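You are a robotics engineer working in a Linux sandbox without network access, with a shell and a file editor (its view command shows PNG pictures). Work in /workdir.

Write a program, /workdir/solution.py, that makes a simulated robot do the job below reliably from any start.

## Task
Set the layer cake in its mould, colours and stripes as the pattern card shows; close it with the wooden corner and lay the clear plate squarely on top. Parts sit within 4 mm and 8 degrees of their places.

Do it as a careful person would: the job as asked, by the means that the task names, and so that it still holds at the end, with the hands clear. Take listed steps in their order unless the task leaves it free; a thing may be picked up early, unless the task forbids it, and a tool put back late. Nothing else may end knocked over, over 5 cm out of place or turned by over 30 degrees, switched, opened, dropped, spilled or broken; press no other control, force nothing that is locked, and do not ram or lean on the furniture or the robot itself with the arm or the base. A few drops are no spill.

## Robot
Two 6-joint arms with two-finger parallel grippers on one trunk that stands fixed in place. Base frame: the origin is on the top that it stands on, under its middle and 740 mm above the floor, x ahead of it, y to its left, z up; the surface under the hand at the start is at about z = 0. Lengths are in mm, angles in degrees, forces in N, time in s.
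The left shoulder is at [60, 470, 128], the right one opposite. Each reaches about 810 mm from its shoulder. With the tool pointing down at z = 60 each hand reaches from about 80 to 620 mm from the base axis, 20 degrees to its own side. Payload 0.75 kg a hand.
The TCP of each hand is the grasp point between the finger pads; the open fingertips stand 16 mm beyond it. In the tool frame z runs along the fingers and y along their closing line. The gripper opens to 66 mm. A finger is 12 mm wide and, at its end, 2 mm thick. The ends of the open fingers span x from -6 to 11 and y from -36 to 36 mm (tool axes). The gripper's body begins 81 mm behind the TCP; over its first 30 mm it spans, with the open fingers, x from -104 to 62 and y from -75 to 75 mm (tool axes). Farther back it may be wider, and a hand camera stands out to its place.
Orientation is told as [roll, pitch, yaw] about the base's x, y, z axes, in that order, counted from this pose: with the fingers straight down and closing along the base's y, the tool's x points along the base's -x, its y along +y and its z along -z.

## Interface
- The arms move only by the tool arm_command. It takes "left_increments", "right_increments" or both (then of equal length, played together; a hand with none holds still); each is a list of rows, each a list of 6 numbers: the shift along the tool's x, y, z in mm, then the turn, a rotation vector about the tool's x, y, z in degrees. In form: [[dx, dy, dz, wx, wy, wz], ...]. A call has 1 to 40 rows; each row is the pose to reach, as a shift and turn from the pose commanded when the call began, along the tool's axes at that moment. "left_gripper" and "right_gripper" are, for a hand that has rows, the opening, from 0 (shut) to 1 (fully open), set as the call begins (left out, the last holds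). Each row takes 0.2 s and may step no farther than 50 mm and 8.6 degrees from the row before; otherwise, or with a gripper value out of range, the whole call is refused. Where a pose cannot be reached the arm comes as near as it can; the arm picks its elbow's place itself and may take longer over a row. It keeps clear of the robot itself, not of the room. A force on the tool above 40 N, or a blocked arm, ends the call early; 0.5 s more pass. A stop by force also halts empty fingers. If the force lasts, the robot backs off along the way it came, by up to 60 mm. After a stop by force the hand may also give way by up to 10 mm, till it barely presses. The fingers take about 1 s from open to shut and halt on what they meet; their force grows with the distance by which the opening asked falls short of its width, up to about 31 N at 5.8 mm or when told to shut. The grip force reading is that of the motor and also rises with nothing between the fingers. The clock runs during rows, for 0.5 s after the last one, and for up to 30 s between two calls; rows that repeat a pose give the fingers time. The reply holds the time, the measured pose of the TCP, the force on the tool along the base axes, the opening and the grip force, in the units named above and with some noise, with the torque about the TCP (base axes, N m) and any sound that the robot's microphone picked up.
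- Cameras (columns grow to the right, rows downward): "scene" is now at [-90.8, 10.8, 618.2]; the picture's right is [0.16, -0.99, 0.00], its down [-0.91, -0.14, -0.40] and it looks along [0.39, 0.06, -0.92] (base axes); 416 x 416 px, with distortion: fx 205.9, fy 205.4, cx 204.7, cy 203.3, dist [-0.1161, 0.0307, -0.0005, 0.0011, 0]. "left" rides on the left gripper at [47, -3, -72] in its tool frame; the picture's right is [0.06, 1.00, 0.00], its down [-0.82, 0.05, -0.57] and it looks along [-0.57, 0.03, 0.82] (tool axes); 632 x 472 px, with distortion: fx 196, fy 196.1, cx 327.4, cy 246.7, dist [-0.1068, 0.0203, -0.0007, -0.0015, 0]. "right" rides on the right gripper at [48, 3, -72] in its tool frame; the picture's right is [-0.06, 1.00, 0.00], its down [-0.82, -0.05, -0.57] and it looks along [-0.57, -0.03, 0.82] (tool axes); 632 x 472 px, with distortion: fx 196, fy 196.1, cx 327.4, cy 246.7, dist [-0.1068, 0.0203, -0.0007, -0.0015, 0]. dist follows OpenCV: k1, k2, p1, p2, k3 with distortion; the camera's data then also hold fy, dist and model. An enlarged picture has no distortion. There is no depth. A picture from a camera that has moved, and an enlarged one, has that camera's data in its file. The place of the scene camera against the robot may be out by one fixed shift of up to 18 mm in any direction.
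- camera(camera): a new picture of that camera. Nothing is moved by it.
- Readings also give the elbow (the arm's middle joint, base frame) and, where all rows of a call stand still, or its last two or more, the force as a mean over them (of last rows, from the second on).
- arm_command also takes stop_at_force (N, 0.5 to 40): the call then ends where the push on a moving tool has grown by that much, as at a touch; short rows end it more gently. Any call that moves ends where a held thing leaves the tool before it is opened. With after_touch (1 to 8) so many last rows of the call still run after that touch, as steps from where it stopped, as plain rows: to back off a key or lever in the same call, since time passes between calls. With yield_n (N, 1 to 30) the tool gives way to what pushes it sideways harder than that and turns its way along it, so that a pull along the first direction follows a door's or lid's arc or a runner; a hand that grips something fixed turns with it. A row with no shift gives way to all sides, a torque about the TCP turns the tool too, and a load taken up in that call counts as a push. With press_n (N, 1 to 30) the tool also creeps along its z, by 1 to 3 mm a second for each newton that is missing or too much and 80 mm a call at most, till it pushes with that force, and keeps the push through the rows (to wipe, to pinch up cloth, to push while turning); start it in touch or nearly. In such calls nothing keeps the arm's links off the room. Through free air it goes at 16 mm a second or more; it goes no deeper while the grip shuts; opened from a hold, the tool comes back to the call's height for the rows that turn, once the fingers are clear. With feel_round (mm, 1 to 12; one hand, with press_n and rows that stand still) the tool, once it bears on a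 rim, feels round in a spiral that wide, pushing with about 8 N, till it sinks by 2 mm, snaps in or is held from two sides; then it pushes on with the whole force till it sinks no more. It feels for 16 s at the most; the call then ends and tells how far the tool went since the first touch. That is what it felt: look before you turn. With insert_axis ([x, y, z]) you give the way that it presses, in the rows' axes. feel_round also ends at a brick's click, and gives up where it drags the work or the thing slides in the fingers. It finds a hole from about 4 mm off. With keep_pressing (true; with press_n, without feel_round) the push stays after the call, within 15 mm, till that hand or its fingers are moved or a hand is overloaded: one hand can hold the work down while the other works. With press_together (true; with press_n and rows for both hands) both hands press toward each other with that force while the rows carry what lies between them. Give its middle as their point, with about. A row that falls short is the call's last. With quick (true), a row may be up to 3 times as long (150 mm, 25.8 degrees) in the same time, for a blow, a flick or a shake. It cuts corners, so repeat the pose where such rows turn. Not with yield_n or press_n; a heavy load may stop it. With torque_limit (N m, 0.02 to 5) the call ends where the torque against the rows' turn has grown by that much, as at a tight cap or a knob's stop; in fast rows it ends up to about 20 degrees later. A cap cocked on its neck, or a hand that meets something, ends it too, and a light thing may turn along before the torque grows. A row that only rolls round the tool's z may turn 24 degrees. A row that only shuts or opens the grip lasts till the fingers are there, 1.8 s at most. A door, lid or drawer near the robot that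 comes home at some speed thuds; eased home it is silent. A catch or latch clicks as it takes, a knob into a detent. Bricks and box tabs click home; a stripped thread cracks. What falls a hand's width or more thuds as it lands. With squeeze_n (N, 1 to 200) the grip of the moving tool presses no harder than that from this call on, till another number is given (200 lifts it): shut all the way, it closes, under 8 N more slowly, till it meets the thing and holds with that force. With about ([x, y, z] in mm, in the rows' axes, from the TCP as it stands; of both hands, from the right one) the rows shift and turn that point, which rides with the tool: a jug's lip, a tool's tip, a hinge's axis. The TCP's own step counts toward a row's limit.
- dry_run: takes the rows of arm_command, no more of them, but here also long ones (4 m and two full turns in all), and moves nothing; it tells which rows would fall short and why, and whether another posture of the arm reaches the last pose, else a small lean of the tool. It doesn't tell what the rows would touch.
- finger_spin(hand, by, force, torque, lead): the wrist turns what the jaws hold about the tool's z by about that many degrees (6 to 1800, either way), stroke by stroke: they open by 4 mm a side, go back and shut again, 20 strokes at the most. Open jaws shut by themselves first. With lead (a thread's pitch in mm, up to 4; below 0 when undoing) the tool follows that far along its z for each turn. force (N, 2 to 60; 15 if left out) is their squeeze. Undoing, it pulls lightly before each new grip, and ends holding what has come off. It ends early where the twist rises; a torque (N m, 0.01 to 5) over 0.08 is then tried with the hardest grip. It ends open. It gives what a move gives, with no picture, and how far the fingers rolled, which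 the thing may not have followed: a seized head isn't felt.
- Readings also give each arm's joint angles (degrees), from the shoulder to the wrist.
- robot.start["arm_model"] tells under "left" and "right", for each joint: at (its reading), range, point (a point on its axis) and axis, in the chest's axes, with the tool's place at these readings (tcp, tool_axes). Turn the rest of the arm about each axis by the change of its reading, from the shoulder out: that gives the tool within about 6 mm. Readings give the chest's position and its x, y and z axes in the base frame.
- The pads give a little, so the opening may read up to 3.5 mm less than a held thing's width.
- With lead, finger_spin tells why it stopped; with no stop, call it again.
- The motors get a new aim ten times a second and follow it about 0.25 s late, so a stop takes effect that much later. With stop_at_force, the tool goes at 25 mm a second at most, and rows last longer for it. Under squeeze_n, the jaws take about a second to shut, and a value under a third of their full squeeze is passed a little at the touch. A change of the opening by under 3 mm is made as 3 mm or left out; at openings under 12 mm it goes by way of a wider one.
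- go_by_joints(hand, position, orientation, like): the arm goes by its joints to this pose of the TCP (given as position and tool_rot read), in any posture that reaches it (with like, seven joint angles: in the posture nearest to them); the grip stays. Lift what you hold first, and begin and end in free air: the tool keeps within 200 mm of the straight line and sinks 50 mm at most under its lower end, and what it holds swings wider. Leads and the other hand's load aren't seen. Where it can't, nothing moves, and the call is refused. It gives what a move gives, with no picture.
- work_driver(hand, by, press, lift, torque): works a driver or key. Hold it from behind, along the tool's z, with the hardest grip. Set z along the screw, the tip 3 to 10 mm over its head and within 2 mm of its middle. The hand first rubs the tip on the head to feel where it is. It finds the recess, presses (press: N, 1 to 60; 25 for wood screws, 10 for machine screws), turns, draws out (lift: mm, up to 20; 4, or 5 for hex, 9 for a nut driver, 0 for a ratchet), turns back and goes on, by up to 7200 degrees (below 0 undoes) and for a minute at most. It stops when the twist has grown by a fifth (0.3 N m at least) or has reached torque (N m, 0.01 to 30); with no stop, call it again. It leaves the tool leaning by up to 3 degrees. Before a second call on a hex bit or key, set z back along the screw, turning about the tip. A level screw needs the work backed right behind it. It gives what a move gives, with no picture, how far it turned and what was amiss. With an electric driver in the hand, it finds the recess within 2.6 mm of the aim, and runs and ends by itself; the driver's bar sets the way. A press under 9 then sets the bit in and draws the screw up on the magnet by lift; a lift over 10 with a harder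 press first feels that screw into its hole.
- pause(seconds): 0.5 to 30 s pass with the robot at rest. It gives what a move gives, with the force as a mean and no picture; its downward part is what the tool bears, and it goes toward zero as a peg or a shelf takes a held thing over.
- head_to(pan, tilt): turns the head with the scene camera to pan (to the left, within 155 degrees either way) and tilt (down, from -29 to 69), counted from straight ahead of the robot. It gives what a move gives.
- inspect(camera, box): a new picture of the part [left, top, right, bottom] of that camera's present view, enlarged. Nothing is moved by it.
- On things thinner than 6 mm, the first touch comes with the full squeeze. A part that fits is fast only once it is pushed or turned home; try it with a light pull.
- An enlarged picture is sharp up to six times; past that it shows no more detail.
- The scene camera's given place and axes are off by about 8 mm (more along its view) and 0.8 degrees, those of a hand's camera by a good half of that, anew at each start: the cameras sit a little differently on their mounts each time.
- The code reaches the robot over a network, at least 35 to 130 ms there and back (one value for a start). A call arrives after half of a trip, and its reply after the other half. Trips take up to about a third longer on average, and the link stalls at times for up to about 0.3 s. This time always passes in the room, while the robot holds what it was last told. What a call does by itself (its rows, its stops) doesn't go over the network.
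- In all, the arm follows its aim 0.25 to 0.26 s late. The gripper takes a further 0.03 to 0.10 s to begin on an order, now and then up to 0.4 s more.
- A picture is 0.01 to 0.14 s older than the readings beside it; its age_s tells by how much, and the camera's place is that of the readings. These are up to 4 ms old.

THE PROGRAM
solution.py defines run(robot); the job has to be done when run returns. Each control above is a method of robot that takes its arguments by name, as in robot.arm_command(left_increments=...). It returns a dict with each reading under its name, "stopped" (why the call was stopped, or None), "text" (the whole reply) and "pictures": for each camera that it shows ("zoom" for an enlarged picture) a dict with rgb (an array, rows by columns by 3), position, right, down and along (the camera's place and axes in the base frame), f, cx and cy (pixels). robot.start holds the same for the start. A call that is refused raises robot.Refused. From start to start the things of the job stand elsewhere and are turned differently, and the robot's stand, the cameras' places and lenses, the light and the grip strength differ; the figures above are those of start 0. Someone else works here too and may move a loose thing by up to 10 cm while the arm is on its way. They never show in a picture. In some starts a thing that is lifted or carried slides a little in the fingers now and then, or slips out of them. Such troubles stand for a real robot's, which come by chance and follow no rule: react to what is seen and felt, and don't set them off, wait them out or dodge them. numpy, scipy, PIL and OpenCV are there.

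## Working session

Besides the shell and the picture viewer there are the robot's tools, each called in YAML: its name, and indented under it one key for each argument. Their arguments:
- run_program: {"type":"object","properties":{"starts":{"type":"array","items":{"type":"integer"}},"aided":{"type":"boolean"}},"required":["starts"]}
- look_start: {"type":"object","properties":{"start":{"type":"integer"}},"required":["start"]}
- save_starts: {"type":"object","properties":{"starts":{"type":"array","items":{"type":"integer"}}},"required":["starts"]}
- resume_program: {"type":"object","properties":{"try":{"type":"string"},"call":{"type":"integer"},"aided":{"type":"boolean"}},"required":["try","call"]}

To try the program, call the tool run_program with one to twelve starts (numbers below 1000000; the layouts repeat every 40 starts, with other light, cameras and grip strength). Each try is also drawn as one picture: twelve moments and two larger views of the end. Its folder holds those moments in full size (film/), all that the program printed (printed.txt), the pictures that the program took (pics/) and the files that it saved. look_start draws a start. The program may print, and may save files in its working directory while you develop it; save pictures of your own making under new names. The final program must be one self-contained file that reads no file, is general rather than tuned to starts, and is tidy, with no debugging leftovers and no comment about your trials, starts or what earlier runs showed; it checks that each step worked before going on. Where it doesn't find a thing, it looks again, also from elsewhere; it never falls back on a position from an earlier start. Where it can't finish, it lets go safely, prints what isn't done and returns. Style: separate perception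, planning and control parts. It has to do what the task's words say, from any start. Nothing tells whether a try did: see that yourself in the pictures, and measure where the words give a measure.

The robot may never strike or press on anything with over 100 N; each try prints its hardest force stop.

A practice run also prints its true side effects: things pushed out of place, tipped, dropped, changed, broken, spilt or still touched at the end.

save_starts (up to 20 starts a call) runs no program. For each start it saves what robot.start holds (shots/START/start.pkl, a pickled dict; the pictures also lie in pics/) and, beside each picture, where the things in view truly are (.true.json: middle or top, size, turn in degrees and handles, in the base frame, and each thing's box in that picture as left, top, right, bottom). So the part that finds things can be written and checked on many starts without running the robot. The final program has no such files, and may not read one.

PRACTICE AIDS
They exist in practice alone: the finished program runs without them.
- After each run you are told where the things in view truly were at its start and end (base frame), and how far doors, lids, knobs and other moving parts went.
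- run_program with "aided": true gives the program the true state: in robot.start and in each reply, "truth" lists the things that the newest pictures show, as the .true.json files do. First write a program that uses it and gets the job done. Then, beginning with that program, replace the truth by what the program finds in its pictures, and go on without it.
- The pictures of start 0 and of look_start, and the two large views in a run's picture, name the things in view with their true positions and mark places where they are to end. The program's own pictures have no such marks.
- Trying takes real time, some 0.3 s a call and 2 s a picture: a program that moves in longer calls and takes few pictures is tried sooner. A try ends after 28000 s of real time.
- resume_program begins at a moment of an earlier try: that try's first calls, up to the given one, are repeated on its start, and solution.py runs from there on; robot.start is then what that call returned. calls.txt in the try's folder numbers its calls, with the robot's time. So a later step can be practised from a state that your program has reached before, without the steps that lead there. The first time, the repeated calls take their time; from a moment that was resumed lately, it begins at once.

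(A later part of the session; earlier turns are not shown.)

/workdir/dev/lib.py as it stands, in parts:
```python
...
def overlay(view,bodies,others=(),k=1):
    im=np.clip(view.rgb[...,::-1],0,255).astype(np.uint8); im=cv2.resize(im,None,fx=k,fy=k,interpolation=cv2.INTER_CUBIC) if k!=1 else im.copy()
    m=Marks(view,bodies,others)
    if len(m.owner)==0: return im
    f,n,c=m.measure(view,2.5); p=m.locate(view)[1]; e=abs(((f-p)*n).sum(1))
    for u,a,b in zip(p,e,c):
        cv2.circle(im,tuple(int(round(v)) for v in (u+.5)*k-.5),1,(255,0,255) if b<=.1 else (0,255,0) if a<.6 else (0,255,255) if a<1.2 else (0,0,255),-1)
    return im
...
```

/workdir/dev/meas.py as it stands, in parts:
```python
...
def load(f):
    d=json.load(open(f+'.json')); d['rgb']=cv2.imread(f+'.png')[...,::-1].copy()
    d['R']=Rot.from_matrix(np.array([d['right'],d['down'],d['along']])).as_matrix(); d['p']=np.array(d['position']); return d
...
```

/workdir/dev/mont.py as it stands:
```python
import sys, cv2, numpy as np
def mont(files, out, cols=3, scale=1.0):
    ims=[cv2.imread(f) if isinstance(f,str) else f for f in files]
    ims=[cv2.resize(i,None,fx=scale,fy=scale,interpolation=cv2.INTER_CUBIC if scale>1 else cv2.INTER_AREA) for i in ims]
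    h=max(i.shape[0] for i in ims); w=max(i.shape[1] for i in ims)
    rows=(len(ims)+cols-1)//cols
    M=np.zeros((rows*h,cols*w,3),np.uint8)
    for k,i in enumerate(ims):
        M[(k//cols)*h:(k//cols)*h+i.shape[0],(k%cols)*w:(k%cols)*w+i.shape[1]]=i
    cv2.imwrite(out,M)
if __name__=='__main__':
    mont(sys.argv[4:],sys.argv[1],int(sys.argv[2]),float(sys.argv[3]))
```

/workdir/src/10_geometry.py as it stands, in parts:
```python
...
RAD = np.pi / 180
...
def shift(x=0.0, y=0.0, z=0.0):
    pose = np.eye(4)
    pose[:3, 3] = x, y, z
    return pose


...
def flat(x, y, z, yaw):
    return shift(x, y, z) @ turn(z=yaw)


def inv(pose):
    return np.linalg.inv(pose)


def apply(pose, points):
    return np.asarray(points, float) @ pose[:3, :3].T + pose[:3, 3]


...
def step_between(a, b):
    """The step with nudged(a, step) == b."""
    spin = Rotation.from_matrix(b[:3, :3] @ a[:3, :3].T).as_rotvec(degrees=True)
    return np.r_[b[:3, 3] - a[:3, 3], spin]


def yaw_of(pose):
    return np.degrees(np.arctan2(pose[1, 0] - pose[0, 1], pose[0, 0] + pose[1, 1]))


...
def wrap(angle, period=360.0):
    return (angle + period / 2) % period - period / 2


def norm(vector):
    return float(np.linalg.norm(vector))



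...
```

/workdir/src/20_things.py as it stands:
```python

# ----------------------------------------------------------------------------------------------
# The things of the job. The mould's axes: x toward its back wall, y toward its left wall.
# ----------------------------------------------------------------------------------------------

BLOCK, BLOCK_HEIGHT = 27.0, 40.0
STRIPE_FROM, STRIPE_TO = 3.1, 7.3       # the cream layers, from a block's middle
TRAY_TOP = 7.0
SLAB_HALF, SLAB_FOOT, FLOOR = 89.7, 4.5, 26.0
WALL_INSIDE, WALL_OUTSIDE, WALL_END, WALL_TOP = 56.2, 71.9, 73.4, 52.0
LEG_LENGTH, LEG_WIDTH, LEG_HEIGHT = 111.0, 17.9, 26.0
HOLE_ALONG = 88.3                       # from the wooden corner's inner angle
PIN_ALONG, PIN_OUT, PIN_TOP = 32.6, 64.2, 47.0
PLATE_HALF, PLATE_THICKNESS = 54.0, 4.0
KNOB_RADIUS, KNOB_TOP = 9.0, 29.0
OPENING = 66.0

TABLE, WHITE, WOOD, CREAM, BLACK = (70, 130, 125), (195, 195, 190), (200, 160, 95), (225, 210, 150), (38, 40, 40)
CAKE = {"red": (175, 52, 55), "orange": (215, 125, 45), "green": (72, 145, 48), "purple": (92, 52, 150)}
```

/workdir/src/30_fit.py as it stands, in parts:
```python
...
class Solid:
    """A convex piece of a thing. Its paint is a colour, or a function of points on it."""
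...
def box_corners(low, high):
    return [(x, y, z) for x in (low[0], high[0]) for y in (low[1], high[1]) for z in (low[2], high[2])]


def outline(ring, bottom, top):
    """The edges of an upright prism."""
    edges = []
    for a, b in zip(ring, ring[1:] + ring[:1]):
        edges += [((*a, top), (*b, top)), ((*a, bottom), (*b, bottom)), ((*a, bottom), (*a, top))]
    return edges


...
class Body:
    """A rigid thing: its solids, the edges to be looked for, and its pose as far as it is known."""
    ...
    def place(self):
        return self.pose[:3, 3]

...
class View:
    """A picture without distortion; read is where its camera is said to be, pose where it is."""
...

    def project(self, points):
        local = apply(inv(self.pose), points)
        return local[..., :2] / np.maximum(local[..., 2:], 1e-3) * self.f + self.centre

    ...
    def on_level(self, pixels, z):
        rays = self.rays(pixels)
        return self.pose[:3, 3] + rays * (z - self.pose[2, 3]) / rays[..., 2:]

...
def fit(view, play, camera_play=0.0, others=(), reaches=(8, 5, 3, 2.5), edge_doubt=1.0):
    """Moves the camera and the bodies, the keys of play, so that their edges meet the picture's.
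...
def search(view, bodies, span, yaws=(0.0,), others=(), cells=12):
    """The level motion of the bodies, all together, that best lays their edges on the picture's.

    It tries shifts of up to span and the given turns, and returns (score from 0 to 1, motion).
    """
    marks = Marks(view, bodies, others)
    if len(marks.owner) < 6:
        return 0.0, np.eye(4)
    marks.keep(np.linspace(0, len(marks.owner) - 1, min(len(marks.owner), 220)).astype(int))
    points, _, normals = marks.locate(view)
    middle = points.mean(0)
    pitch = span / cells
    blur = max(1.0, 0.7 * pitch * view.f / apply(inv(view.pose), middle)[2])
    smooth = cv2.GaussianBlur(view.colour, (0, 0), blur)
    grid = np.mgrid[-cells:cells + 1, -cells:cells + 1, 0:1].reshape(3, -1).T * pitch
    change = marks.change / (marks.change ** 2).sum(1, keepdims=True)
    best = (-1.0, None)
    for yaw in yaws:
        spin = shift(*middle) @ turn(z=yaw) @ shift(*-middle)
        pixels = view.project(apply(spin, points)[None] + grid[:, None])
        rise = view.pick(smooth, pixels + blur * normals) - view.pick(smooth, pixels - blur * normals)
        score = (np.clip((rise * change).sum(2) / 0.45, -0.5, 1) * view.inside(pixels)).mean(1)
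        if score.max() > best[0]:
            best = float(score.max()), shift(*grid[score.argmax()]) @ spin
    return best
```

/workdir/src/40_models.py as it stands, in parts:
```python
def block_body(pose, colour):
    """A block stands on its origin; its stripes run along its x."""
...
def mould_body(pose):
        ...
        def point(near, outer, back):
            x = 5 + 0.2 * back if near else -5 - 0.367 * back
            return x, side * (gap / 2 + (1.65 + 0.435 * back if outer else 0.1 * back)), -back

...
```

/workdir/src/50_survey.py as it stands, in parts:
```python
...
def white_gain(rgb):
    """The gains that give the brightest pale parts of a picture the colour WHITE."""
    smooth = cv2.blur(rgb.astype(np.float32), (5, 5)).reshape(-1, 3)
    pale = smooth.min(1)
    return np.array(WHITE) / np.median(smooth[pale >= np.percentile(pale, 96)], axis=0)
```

View /workdir/view/a.png

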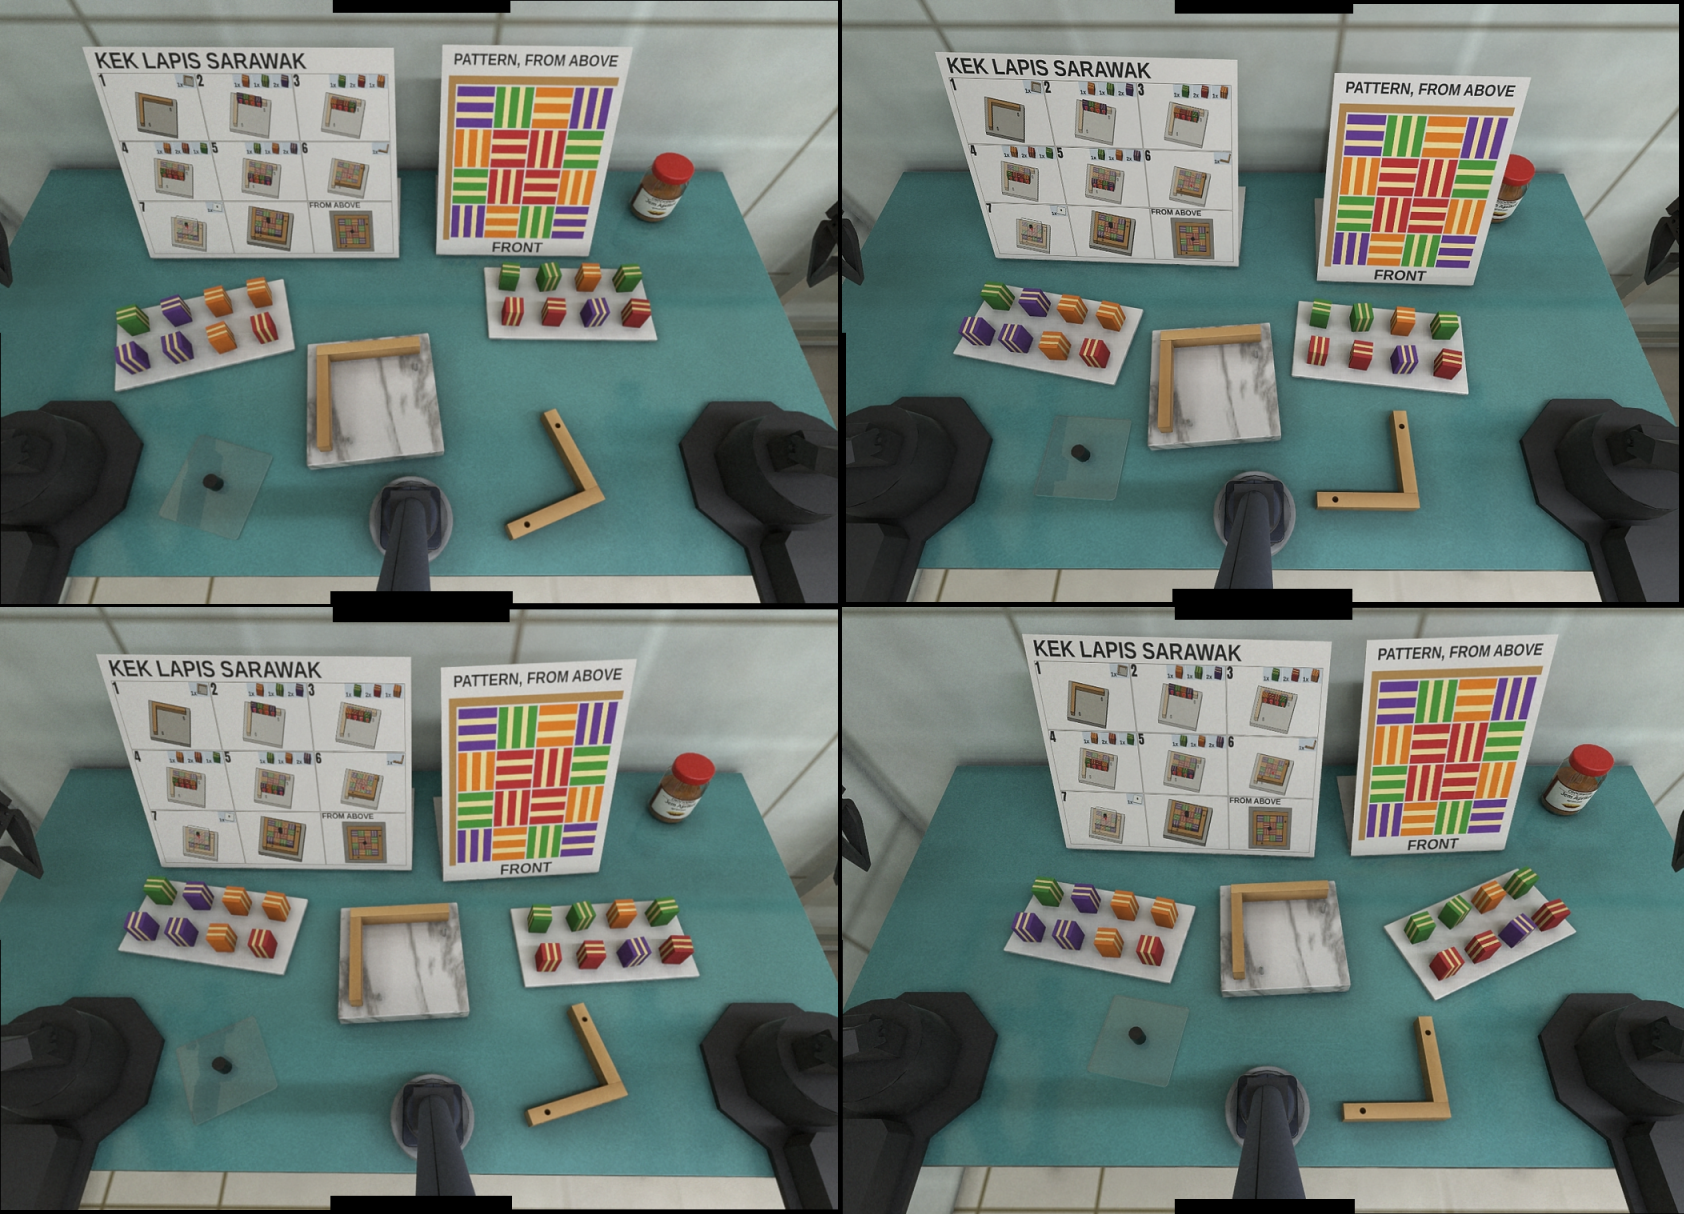

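```bash
cd /workdir && python - <<'E'
exec(open('/workdir/dev/lib.py').read())
from scipy.cluster.vq import kmeans2
for s in (6,8,10):
    p=pickle.load(open(f'dev/pano{s}.pkl','rb')); v=View(p,white_gain(p['rgb']))
    T=json.load(open(f'shots/{s}/pics/000_scene.true.json'))['things']
    print(s,'table',np.median(v.rgb[600:700,250:420].reshape(-1,3),0))
    # per block dominant colours
    o=[]
    for t in T[1:9]:
        u=v.project(np.array(t['centre'])).astype(int); x=v.rgb[u[1]-14:u[1]+14,u[0]-14:u[0]+14].reshape(-1,3); sat=(x.max(1)-x.min(1))/x.max(1)
        o.append(np.median(x[sat>np.percentile(sat,70)],0).round())
    print(*o)
    x=v.rgb[120:290,575:760].reshape(-1,3); c,l=kmeans2(x,8,minit='++',seed=1); print(*[(c[k].round(),int((l==k).sum())) for k in range(8)])
E
python dev/mont.py view/a.png 4 .6 runs/010_start6/pics/0{16,18,20,22,25,27,29,31}_zoom.png runs/010_start10/pics/0{16,18,20,22}_zoom.png
```

```text
6 table [ 76.21 112.5  109.1 ]
[59. 41. 79.] [ 66. 108.  49.] [160.  99.  47.] [55. 39. 76.] [152.  92.  44.] [140.  56.  49.] [133.  52.  47.] [ 69. 108.  51.]
(array([ 91.,  71., 125.], dtype=float32), 4084) (array([200., 118.,  49.], dtype=float32), 4324) (array([200., 158., 120.], dtype=float32), 1833) (array([204., 196., 186.], dtype=float32), 3411) (array([147., 145., 124.], dtype=float32), 1494) (array([166.,  56.,  53.], dtype=float32), 4866) (array([ 77., 139.,  60.], dtype=float32), 4263) (array([219., 203., 151.], dtype=float32), 7175)
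8 table [ 75.76 119.92 117.94]
[75. 54. 93.] [47. 65. 27.] [122.  65.  29.] [75. 56. 96.] [133.  70.  30.] [91. 44. 35.] [129.  53.  45.] [35. 61. 26.]
(array([138., 149., 121.], dtype=float32), 1157) (array([218., 205., 165.], dtype=float32), 9649) (array([ 79., 142.,  62.], dtype=float32), 4432) (array([206., 121.,  45.], dtype=float32), 4116) (array([ 98.,  66., 132.], dtype=float32), 3476) (array([170.,  58.,  54.], dtype=float32), 4950) (array([197., 169., 138.], dtype=float32), 2076) (array([187., 128.,  91.], dtype=float32), 1594)
10 table [ 75.81 119.46 118.47]
[58. 41. 80.] [43. 64. 25.] [118.  62.  27.] [58. 40. 80.] [126.  67.  28.] [118.  41.  42.] [110.  39.  36.] [34. 61. 25.]
(array([226., 209., 155.], dtype=float32), 6935) (array([ 91.,  73., 126.], dtype=float32), 3972) (array([205., 119.,  47.], dtype=float32), 4141) (array([ 77., 141.,  60.], dtype=float32), 4470) (array([146., 155., 125.], dtype=float32), 1296) (array([169.,  56.,  53.], dtype=float32), 5401) (array([204., 155., 120.], dtype=float32), 1565) (array([210., 204., 196.], dtype=float32), 3670)[ WARN:0@0.129] global loadsave.cpp:275 findDecoder imread_('runs/010_start10/pics/022_zoom.png'): can't open/read file: check file path/integrity
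Traceback (most recent call last):
  File "/workdir/dev/mont.py", line 12, in <module>
    mont(sys.argv[4:],sys.argv[1],int(sys.argv[2]),float(sys.argv[3]))
    ~~~~^^^^^^^^^^^^^^^^^^^^^^^^^^^^^^^^^^^^^^^^^^^^^^^^^^^^^^^^^^^^^^
  File "/workdir/dev/mont.py", line 4, in mont
    ims=[cv2.resize(i,None,fx=scale,fy=scale,interpolation=cv2.INTER_CUBIC if scale>1 else cv2.INTER_AREA) for i in ims]
         ~~~~~~~~~~^^^^^^^^^^^^^^^^^^^^^^^^^^^^^^^^^^^^^^^^^^^^^^^^^^^^^^^^^^^^^^^^^^^^^^^^^^^^^^^^^^^^^^^
cv2.error: OpenCV(4.12.0) /io/opencv/modules/imgproc/src/resize.cpp:4208: error: (-215:Assertion failed) !ssize.empty() in function 'resize'
```

View /workdir/view/a.png

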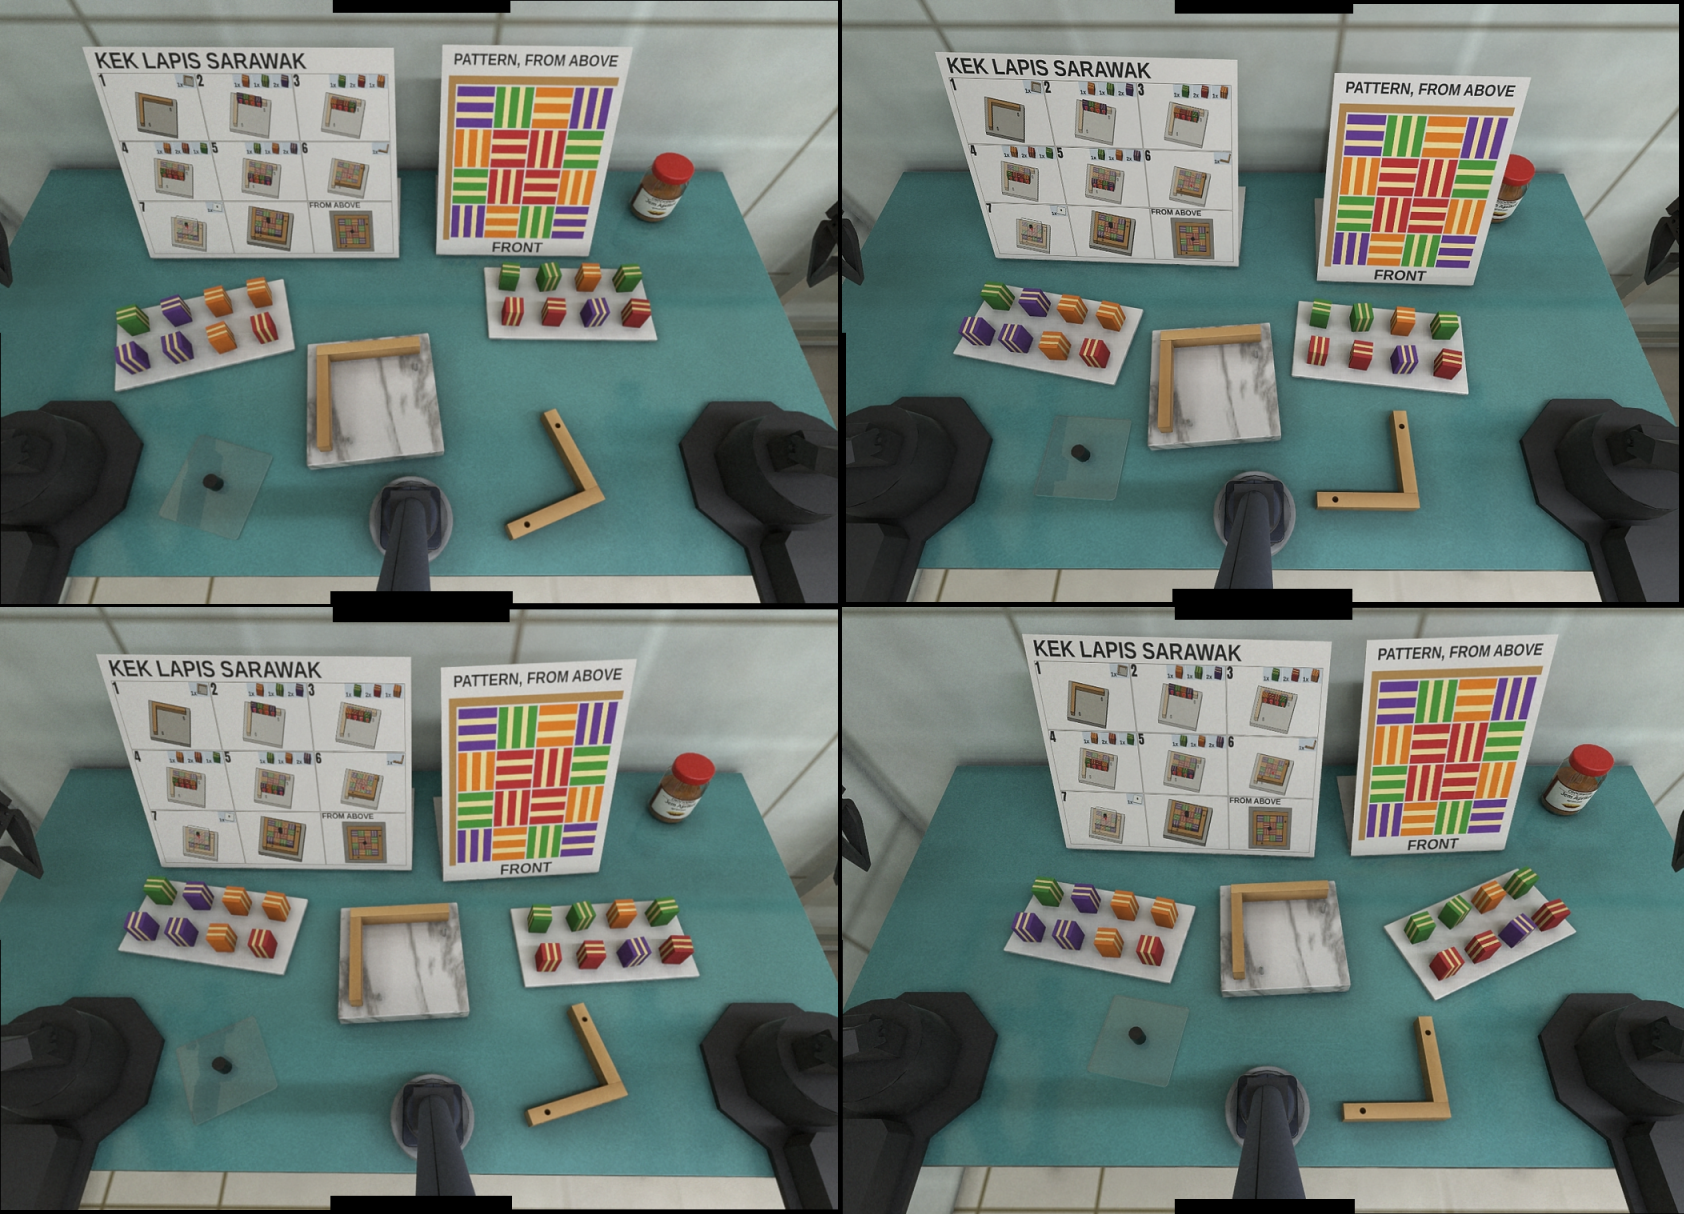

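```bash
cd /workdir && python - <<'E'
import re
s=open('src/20_things.py').read()
s=s[:s.index('TABLE, WHITE')]+'''TABLE, WHITE, WOOD, CREAM, BLACK = (74, 122, 119), (195, 195, 190), (196, 155, 95), (220, 205, 152), (38, 40, 40)
CAKE = {"red": (168, 56, 53), "orange": (203, 117, 47), "green": (75, 135, 52), "purple": (92, 62, 135)}
'''
open('src/20_things.py','w').write(s)
s=open('src/30_fit.py').read()
s=s.replace('''    def project(self, points):''','''    def around(self, points, margin):
        """The part of the view that holds the points and a margin of so many pixels."""
        pixels = self.project(points)
        left, top = np.clip(pixels.min(0) - margin, 0, self.size - 8).astype(int)
        right, bottom = np.clip(pixels.max(0) + margin, (left + 8, top + 8), self.size).astype(int)
        part = copy.copy(self)
        part.rgb, part.colour = self.rgb[top:bottom, left:right], self.colour[top:bottom, left:right]
        part.size, part.centre = np.array([right - left, bottom - top]), self.centre - (left, top)
        return part

    def scale(self, point):
        """Pixels to a millimetre at that point."""
        return self.f / apply(inv(self.pose), point)[2]

    def project(self, points):''',1)
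s=s.replace('''    blur = max(1.0, 0.7 * pitch * view.f / apply(inv(view.pose), middle)[2])
''','''    blur = max(1.0, 0.7 * pitch * view.scale(middle))
    view = view.around(points, 2 * span * view.scale(middle) + 30)
''')
open('src/30_fit.py','w').write(s)
s=open('src/10_geometry.py').read()
s='import copy\n\n'+s
open('src/10_geometry.py','w').write(s)
E
cat >> src/40_models.py <<'E'


def knob_body(pose):
    """The clear plate shows little but its knob; the origin is in the middle of its underside."""
    ring = [(KNOB_RADIUS * np.cos(angle), KNOB_RADIUS * np.sin(angle)) for angle in np.arange(24) * 15 * RAD]
    corners = [(*point, z) for point in ring for z in (PLATE_THICKNESS, KNOB_TOP)]
    return Body(pose, [Solid(corners, BLACK)], outline(ring, PLATE_THICKNESS, KNOB_TOP))


def tray_under(block):
    """The piece of white tray on which a block stands."""
    return Body(shift(*block.place[:2], 0), [Solid(box_corners((-60, -60, 0), (60, 60, TRAY_TOP - 0.5)), WHITE)])
E
cat >> src/50_survey.py <<'E'


def colour_masks(view):
    """For each colour of the job, the pixels that are nearest to it, whatever their brightness."""
    colours = dict(CAKE, wood=WOOD, cream=CREAM, table=TABLE, white=WHITE)
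    smooth = cv2.GaussianBlur(view.rgb, (0, 0), 0.7) + 1
    shade = smooth / smooth.sum(2, keepdims=True)
    nearest = np.argmin([((shade - np.divide(rgb, sum(rgb))) ** 2).sum(2) for rgb in colours.values()], axis=0)
    lit = smooth.max(2) > 45
    masks = {name: (nearest == number) & lit for number, name in enumerate(colours)}
    masks["black"] = smooth.max(2) < 62
    return masks


def blobs(mask, close=1, erode=1):
    """The pixels of each patch of a mask, the largest first, with gaps closed and threads removed."""
    mask = cv2.morphologyEx(mask.astype(np.uint8), cv2.MORPH_CLOSE, np.ones((close, close)))
    mask = cv2.morphologyEx(mask, cv2.MORPH_OPEN, np.ones((erode, erode)))
    _, labels, stats, _ = cv2.connectedComponentsWithStats(mask)
    patches = []
    for label in 1 + np.argsort(-stats[1:, 4]):
        left, top, width, height, area = stats[label]
        if area >= 40:
            patches.append(np.argwhere(labels[top:top + height, left:left + width] == label)[:, ::-1] + (left, top))
    return patches


def patch_size(view, patch, level):
    """The middle of a patch on a level, and the side in mm of a square as large."""
    middle = view.on_level(patch.mean(0), level)
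    return middle, np.sqrt(len(patch)) / view.scale(middle)


def best_fit(view, guesses, span, yaws=(0.0,), others=(), cells=3):
    """Of several guesses at a thing that lies flat, the one that the picture bears out, fitted."""
    scored = [(*search(view, [guess], span, yaws, others, cells), guess) for guess in guesses]
    _, motion, body = max(scored, key=lambda entry: entry[0])
    body.pose = motion @ body.pose
    fit(view, {body: FLAT_PLAY}, others=others, reaches=(4, 3, 2.5))
    return body


def read_card(masks):
    """The pattern as rows from the back, of cells from the left: (colour, stripes run left to right)."""
    patches = blobs(np.any([masks[name] for name in CAKE], axis=0), close=9, erode=15)
    if not patches or len(patches[0]) < 8000:
        return None
    patch = patches[0]
    corners = [patch[(patch @ way).argmax()] for way in ((-1, -1), (1, -1), (1, 1), (-1, 1))]
    warp = cv2.getPerspectiveTransform(np.float32(corners), np.float32([(0, 0), (160, 0), (160, 160), (0, 160)]))
    upright = {name: cv2.warpPerspective(masks[name].astype(np.float32), warp, (160, 160)) for name in CAKE}
    pattern = []
    for top in range(0, 160, 40):
        pattern.append([])
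        for left in range(0, 160, 40):
            cells = {name: image[top + 6:top + 34, left + 6:left + 34] for name, image in upright.items()}
            colour = max(cells, key=lambda name: cells[name].mean())
            across, along = cells[colour].mean(1).std(), cells[colour].mean(0).std()
            if cells[colour].mean() < 0.3 or max(across, along) < 2 * min(across, along):
                return None
            pattern[-1].append((colour, bool(across > along)))
    return pattern


def find_angle(view, masks, make, foot, middle_height):
    """A thing whose wood is L-shaped. foot gives the middle of that wood in the thing's own axes."""
    found = []
    for patch in blobs(masks["wood"], erode=5):
        points = view.on_level(patch, middle_height)[:, :2]
        spread, axes = np.linalg.eigh(np.cov(points.T))
        if not (12 < spread[0] ** 0.5 < 35 and 38 < spread[1] ** 0.5 < 65):
            continue
        heading = np.degrees(np.arctan2(axes[1, 0], axes[0, 0])) - 45
        guesses = [make(flat(*points.mean(0), 0, heading + half) @ shift(-foot, -foot)) for half in (0, 180)]
        found.append(best_fit(view, guesses, 12, np.arange(-10, 11, 2.5), cells=6))
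    return max((body for body in found if body.match > 0.6), key=lambda body: body.match, default=None)


def find_mould(view, masks):
    return find_angle(view, masks, mould_body, 31.0, 45.0)


def find_corner(view, masks):
    return find_angle(view, masks, corner_body, 20.0, 20.0)


def find_knob(view, masks):
    found = []
    for patch in blobs(masks["black"], erode=3):
        middle, size = patch_size(view, patch, 16.0)
        if 13 < size < 27 and middle[0] < 450:
            found.append(best_fit(view, [knob_body(shift(*middle[:2], 0))], 4))
    return max((body for body in found if body.match > 0.6), key=lambda body: body.match, default=None)


def find_blocks(view, masks):
    blocks = []
    for colour in CAKE:
        for patch in blobs(masks[colour], close=7, erode=7):
            middle, size = patch_size(view, patch, TRAY_TOP + BLOCK_HEIGHT / 2)
            if not 24 < size < 50:
                continue
            guesses = [block_body(flat(*middle[:2], TRAY_TOP, yaw), colour) for yaw in range(0, 180, 15)]
            block = best_fit(view, guesses, 4.5, others=[tray_under(guesses[0])])
            if block.match > 0.6:
                blocks.append(block)
    return blocks
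E
sed -i 's/^OPENING = 66.0/OPENING = 66.0\nFLAT_PLAY = (5, 5, 0, 0, 0, 5)          # the doubt of a thing that stands on a known level/' src/20_things.py
cat > dev/t_survey.py <<'E'
exec(open('/workdir/dev/lib.py').read())
import time
ims=[]
for s in (6,7,8,9,10,11):
    p=pickle.load(open(f'dev/pano{s}.pkl','rb')); v=View(p,white_gain(p['rgb'])); t=time.time()
    T=json.load(open(f'shots/{s}/pics/000_scene.true.json'))['things']
    M=colour_masks(v); card=read_card(M); m=find_mould(v,M); c=find_corner(v,M); k=find_knob(v,M); B=find_blocks(v,M)
    print(s,round(time.time()-t,1),card and ' '.join(''.join(c[0]+'|-'[h] for c,h in r) for r in card),[b and (b.place.round(),round(yaw_of(b.pose)),round(b.match,2)) for b in (m,c,k)],len(B),np.sort([b.match for b in B])[:4])
    bodies=[b for b in (m,c,k) if b]+B
    fit(v,{b:(15,15,0,0,0,3) for b in bodies},(0,0,12,.8,.8,0),[tray_under(b) for b in B],reaches=(4,3,2.5,2.5))
    E=[]
    for t in T:
        b=min(bodies,key=lambda b:norm(b.place[:2]-t['centre'][:2])); E.append([*(b.place[:2]-t['centre'][:2]),wrap(yaw_of(b.pose)-t['yaw'],180)])
    E=np.array(E); print('  cam',step_between(v.read,v.pose),'mould',E[0],'blocks',E[1:].mean(0),E[1:].std(0),np.sort([b.match for b in bodies])[:4])
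    ims.append(overlay(v.around(np.vstack([b.corners() for b in bodies]),20),bodies,[tray_under(b) for b in B],k=2))
mont(ims[:1],'view/a.png',1,1)
E
python dev/t_survey.py
```

```text
6 2.2 None [(array([152.,  68.,   0.]), 6, 0.98), (array([  23., -207.,    0.]), 21, 0.98), (array([ 35., 268.,   0.]), 0, 1.0)] 16 [0.85 0.89 0.9  0.92]
  cam [ 0.    0.    3.49 -0.22  0.06  0.  ] mould [-13.34  10.16 -89.74] blocks [-12.73  10.73   0.12] [0.43 0.54 2.67] [0.89 0.9  0.9  0.93]
7 2.3 None [(array([177.,  71.,   0.]), 5, 0.65), (array([  21., -177.,    0.]), -1, 0.96), (array([ 74., 243.,   0.]), 0, 1.0)] 17 [0.73 0.92 0.97 0.97]
  cam [ 0.    0.    8.51 -0.07 -0.03 -0.  ] mould [-3.2  10.   89.51] blocks [-3.28  9.26 -0.23] [0.72 0.37 0.73] [0.8  0.91 0.96 0.96]
8 2.1 None [(array([221.,  29.,   0.]), 3, 1.0), (array([  38., -240.,    0.]), 16, 0.98), (array([ 64., 263.,   0.]), 0, 1.0)] 16 [0.87 0.95 0.96 0.97]
  cam [ 0.    0.   -2.33  0.02  0.13 -0.  ] mould [ -5.   -15.46  89.4 ] blocks [ -3.97 -15.83  -0.1 ] [2.72 0.48 0.8 ] [0.83 0.95 0.97 0.97]
9 2.2 None [(array([266., -23.,   0.]), 3, 0.62), (array([337.,  37.,   0.]), -177, 0.93), (array([109., 173.,   0.]), 0, 1.0)] 17 [0.91 0.94 0.96 0.97]
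  cam [  0.     0.   -10.31   0.04  -0.19  -0.  ] mould [ 10.9   -2.71 -89.9 ] blocks [10.86 -3.27 -0.31] [0.33 0.73 0.96] [0.06 0.92 0.92 0.96]
10 2.2 None [None, (array([  24., -224.,    0.]), -7, 0.95), (array([ 71., 239.,   0.]), 0, 1.0)] 16 [0.92 0.92 0.96 0.97]
  cam [ 0.    0.   -3.94  0.33  0.1   0.  ] mould [  36.51 -179.42  -85.93] blocks [ 6.99 -3.96  0.53] [1.98 3.32 1.04] [0.92 0.92 0.94 0.95]
11 2.2 None [None, (array([   4., -206.,    0.]), -6, 0.96), (array([ 88., 285.,   0.]), 0, 1.0)] 17 [0.77 0.9  0.92 0.95]
  cam [ 0.    0.   -4.63 -0.08 -0.1  -0.  ] mould [ 94.89 203.1   85.59] blocks [-4.1   0.61 -0.61] [2.79 3.   0.77] [0.77 0.92 0.95 0.95]
```

```bash
cd /workdir && cat > dev/t_masks.py <<'E'
exec(open('/workdir/dev/lib.py').read())
ims=[]
for s in map(int,sys.argv[1:]):
    p=pickle.load(open(f'dev/pano{s}.pkl','rb')); v=View(p,white_gain(p['rgb'])); M=colour_masks(v)
    im=np.zeros(v.rgb.shape,np.uint8)
    for n,c in dict(CAKE,wood=(120,80,20),cream=(255,255,0),table=TABLE,white=WHITE,black=(0,0,0)).items(): im[M[n]]=c[::-1]
    ims.append(im[40:700,100:950])
mont(ims,'view/a.png',2,.8)
E
python dev/t_masks.py 9 10
```

```text
(no output)
```

View /workdir/view/a.png

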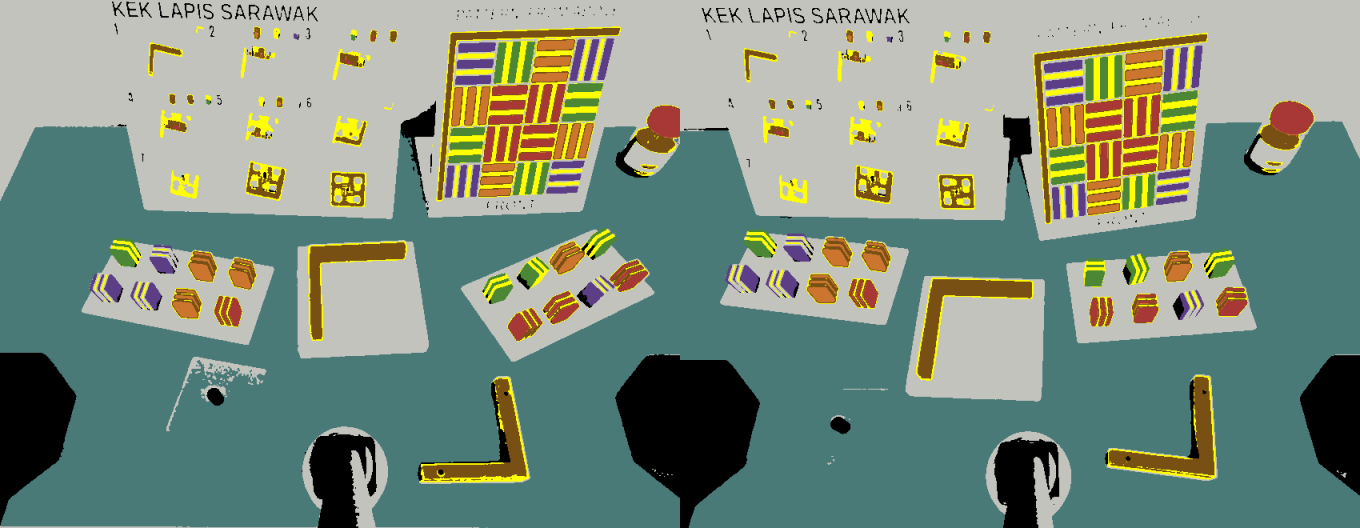

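```bash
cd /workdir && python - <<'E'
s=open('src/50_survey.py').read()
s=s.replace('blobs(np.any([masks[name] for name in CAKE], axis=0), close=9, erode=15)','blobs(np.any([masks[name] for name in [*CAKE, "cream"]], axis=0), close=5, erode=15)')
a=s.index('def find_angle'); b=s.index('def find_knob')
s=s[:a]+'''def find_angle(view, masks, make, chord, level, clear_of=None):
    """A thing whose wood is L-shaped; midway between the ends of the L, its own x and y are chord."""
    found = []
    for patch in blobs(masks["wood"], erode=5):
        points = view.on_level(patch, level)[:, :2]
        along = points @ np.linalg.eigh(np.cov(points.T))[1][:, 1]
        first, last = points[along.argmin()], points[along.argmax()]
        middle = (first + last) / 2
        if not 150 < norm(last - first) < 250 or clear_of and norm(middle - clear_of.place[:2]) < 40:
            continue
        heading = np.degrees(np.arctan2(*(last - first)[::-1])) + 45
        guesses = [make(flat(*middle, 0, heading + half) @ shift(-chord, -chord)) for half in (0, 180)]
        found.append(best_fit(view, guesses, 16, np.arange(-12, 13, 2), cells=8))
    return max((body for body in found if body.match > 0.7), key=lambda body: body.match, default=None)


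def find_mould(view, masks):
    return find_angle(view, masks, mould_body, (WALL_OUTSIDE - WALL_END) / 2, WALL_TOP - 10)


def find_corner(view, masks, mould):
    return find_angle(view, masks, corner_body, (LEG_LENGTH - LEG_WIDTH) / 2, LEG_HEIGHT - 10, mould)


'''+s[b:]
open('src/50_survey.py','w').write(s)
E
sed -i 's/find_corner(v,M)/find_corner(v,M,m)/' dev/t_survey.py; sed -i 's/    E=\[\]/    E=[]; print([(b.colour,b.place.round(),round(b.match,2),b.seen) for b in B if b.match<.88 or b.place[0]>400 or sum(norm(b.place-o.place)<25 for o in B)>1])/' dev/t_survey.py; python dev/t_survey.py
```

```text
6 2.5 p-g|o-p| o|r-r|g- g-r|r-o| p|o-g|p- [(array([152.,  68.,   0.]), 6, 0.98), (array([  23., -207.,    0.]), 21, 0.98), (array([ 35., 268.,   0.]), 0, 1.0)] 16 [0.85 0.89 0.9  0.92]
[]
  cam [ 0.    0.    3.49 -0.22  0.06  0.  ] mould [-13.34  10.16 -89.74] blocks [-12.73  10.73   0.12] [0.43 0.54 2.67] [0.89 0.9  0.9  0.93]
7 2.5 p-g|o-p| o|r-r|g- g-r|r-o| p|o-g|p- [None, (array([  21., -177.,    0.]), -1, 0.96), (array([ 74., 243.,   0.]), 0, 1.0)] 17 [0.73 0.92 0.97 0.97]
[('purple', array([ 426., -121.,    7.]), 0.81, 43)]
  cam [ 0.    0.    9.08 -0.05  0.09 -0.  ] mould [  41.64 -143.46   75.04] blocks [-4.54  9.41 -0.24] [0.75 0.39 0.73] [0.81 0.91 0.96 0.96]
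8 2.4 p-g|o-p| o|r-r|g- g-r|r-o| p|o-g|p- [(array([221.,  29.,   0.]), 3, 1.0), (array([  38., -240.,    0.]), 16, 0.98), (array([ 64., 263.,   0.]), 0, 1.0)] 16 [0.87 0.95 0.96 0.97]
[('green', array([334., 410.,   7.]), 0.83, 24)]
  cam [ 0.    0.   -2.34  0.02  0.13 -0.  ] mould [ -5.   -15.45  89.4 ] blocks [ -3.97 -15.82  -0.1 ] [2.72 0.48 0.8 ] [0.83 0.95 0.97 0.97]
9 2.5 p-g|o-p| o|r-r|g- g-r|r-o| p|o-g|p- [None, (array([337.,  37.,   0.]), -177, 0.93), (array([109., 173.,   0.]), 0, 1.0)] 17 [0.91 0.94 0.96 0.97]
[('red', array([ 240., -317.,    7.]), 1.0, 28), ('orange', array([ 240., -317.,    7.]), 1.0, 23)]
  cam [ 0.    0.   -4.45  0.04 -0.17 -0.  ] mould [ 85.63  57.89 -89.9 ] blocks [14.3  -3.33 -0.39] [0.4  3.57 0.99] [0.91 0.93 0.96 0.97]
10 2.6 p-g|o-p| o|r-r|g- g-r|r-o| p|o-g|p- [None, (array([  24., -224.,    0.]), -7, 0.95), (array([ 71., 239.,   0.]), 0, 1.0)] 16 [0.92 0.92 0.96 0.97]
[]
  cam [ 0.    0.   -3.95  0.33  0.1   0.  ] mould [  36.52 -179.42  -85.93] blocks [ 7.   -3.95  0.53] [1.98 3.32 1.04] [0.92 0.92 0.94 0.95]
11 2.8 p-g|o-p| o|r-r|g- g-r|r-o| p|o-g|p- [None, (array([   4., -206.,    0.]), -6, 0.96), (array([ 88., 285.,   0.]), 0, 1.0)] 17 [0.77 0.9  0.92 0.95]
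[('purple', array([ 477., -107.,    7.]), 0.77, 53)]
  cam [ 0.    0.   -4.63 -0.08 -0.1   0.  ] mould [ 94.89 203.1   85.59] blocks [-4.1   0.61 -0.61] [2.79 3.   0.76] [0.77 0.92 0.95 0.95]
```

```bash
cd /workdir && cat > dev/t2.py <<'E'
exec(open('/workdir/dev/lib.py').read())
ims=[]
for s in (7,9,10):
    p=pickle.load(open(f'dev/pano{s}.pkl','rb')); v=View(p,white_gain(p['rgb'])); M=colour_masks(v)
    T=json.load(open(f'shots/{s}/pics/000_scene.true.json'))['things'][0]
    for patch in blobs(M["wood"], erode=5):
        points = v.on_level(patch, 42)[:, :2]
        along = points @ np.linalg.eigh(np.cov(points.T))[1][:, 1]
        first, last = points[along.argmin()], points[along.argmax()]
        middle = (first + last) / 2
        if norm(middle-T['centre'][:2])>50: continue
        heading = np.degrees(np.arctan2(*(last - first)[::-1])) + 45
        print(s,middle,heading,norm(last-first),T['centre'],T['yaw'])
        g=mould_body(flat(*middle,0,wrap(heading,180))); sc,mo=search(v,[g],16,np.arange(-12,13,2),cells=8); g.pose=mo@g.pose; print(sc,g.place,yaw_of(g.pose))
        ims.append(overlay(v.around(g.corners(),15),[g],k=2))
        fit(v,{g:FLAT_PLAY},reaches=(4,3,2.5)); print(g.match,g.place,yaw_of(g.pose))
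mont(ims,'view/a.png',3,1)
E
python dev/t2.py
```

```text
7 [175.84  70.31] 186.52792861578956 201.94925927855326 [183.0, 62.0, 26.0] -85.0
0.629170298576355 [175.4   71.75   0.  ] 4.527928615789563
0.6492890995260664 [177.27  70.81   0.  ] 4.53357804940983
9 [265.15 -26.02] 185.46036194199502 211.98311910486305 [251.0, -21.0, 26.0] -87.0
0.5695586204528809 [264.31 -24.07   0.  ] 3.460361941995018
0.5805084745762712 [263.95 -23.26   0.  ] 3.091757395384556
10 [204.66  62.21] 178.85637893457616 209.098089790147 [194.0, 68.0, 26.0] -93.0
0.5277528166770935 [200.53  62.06   0.  ] -3.1436210654238717
0.5796460176991151 [200.47  63.21   0.  ] -2.482095767616903
```

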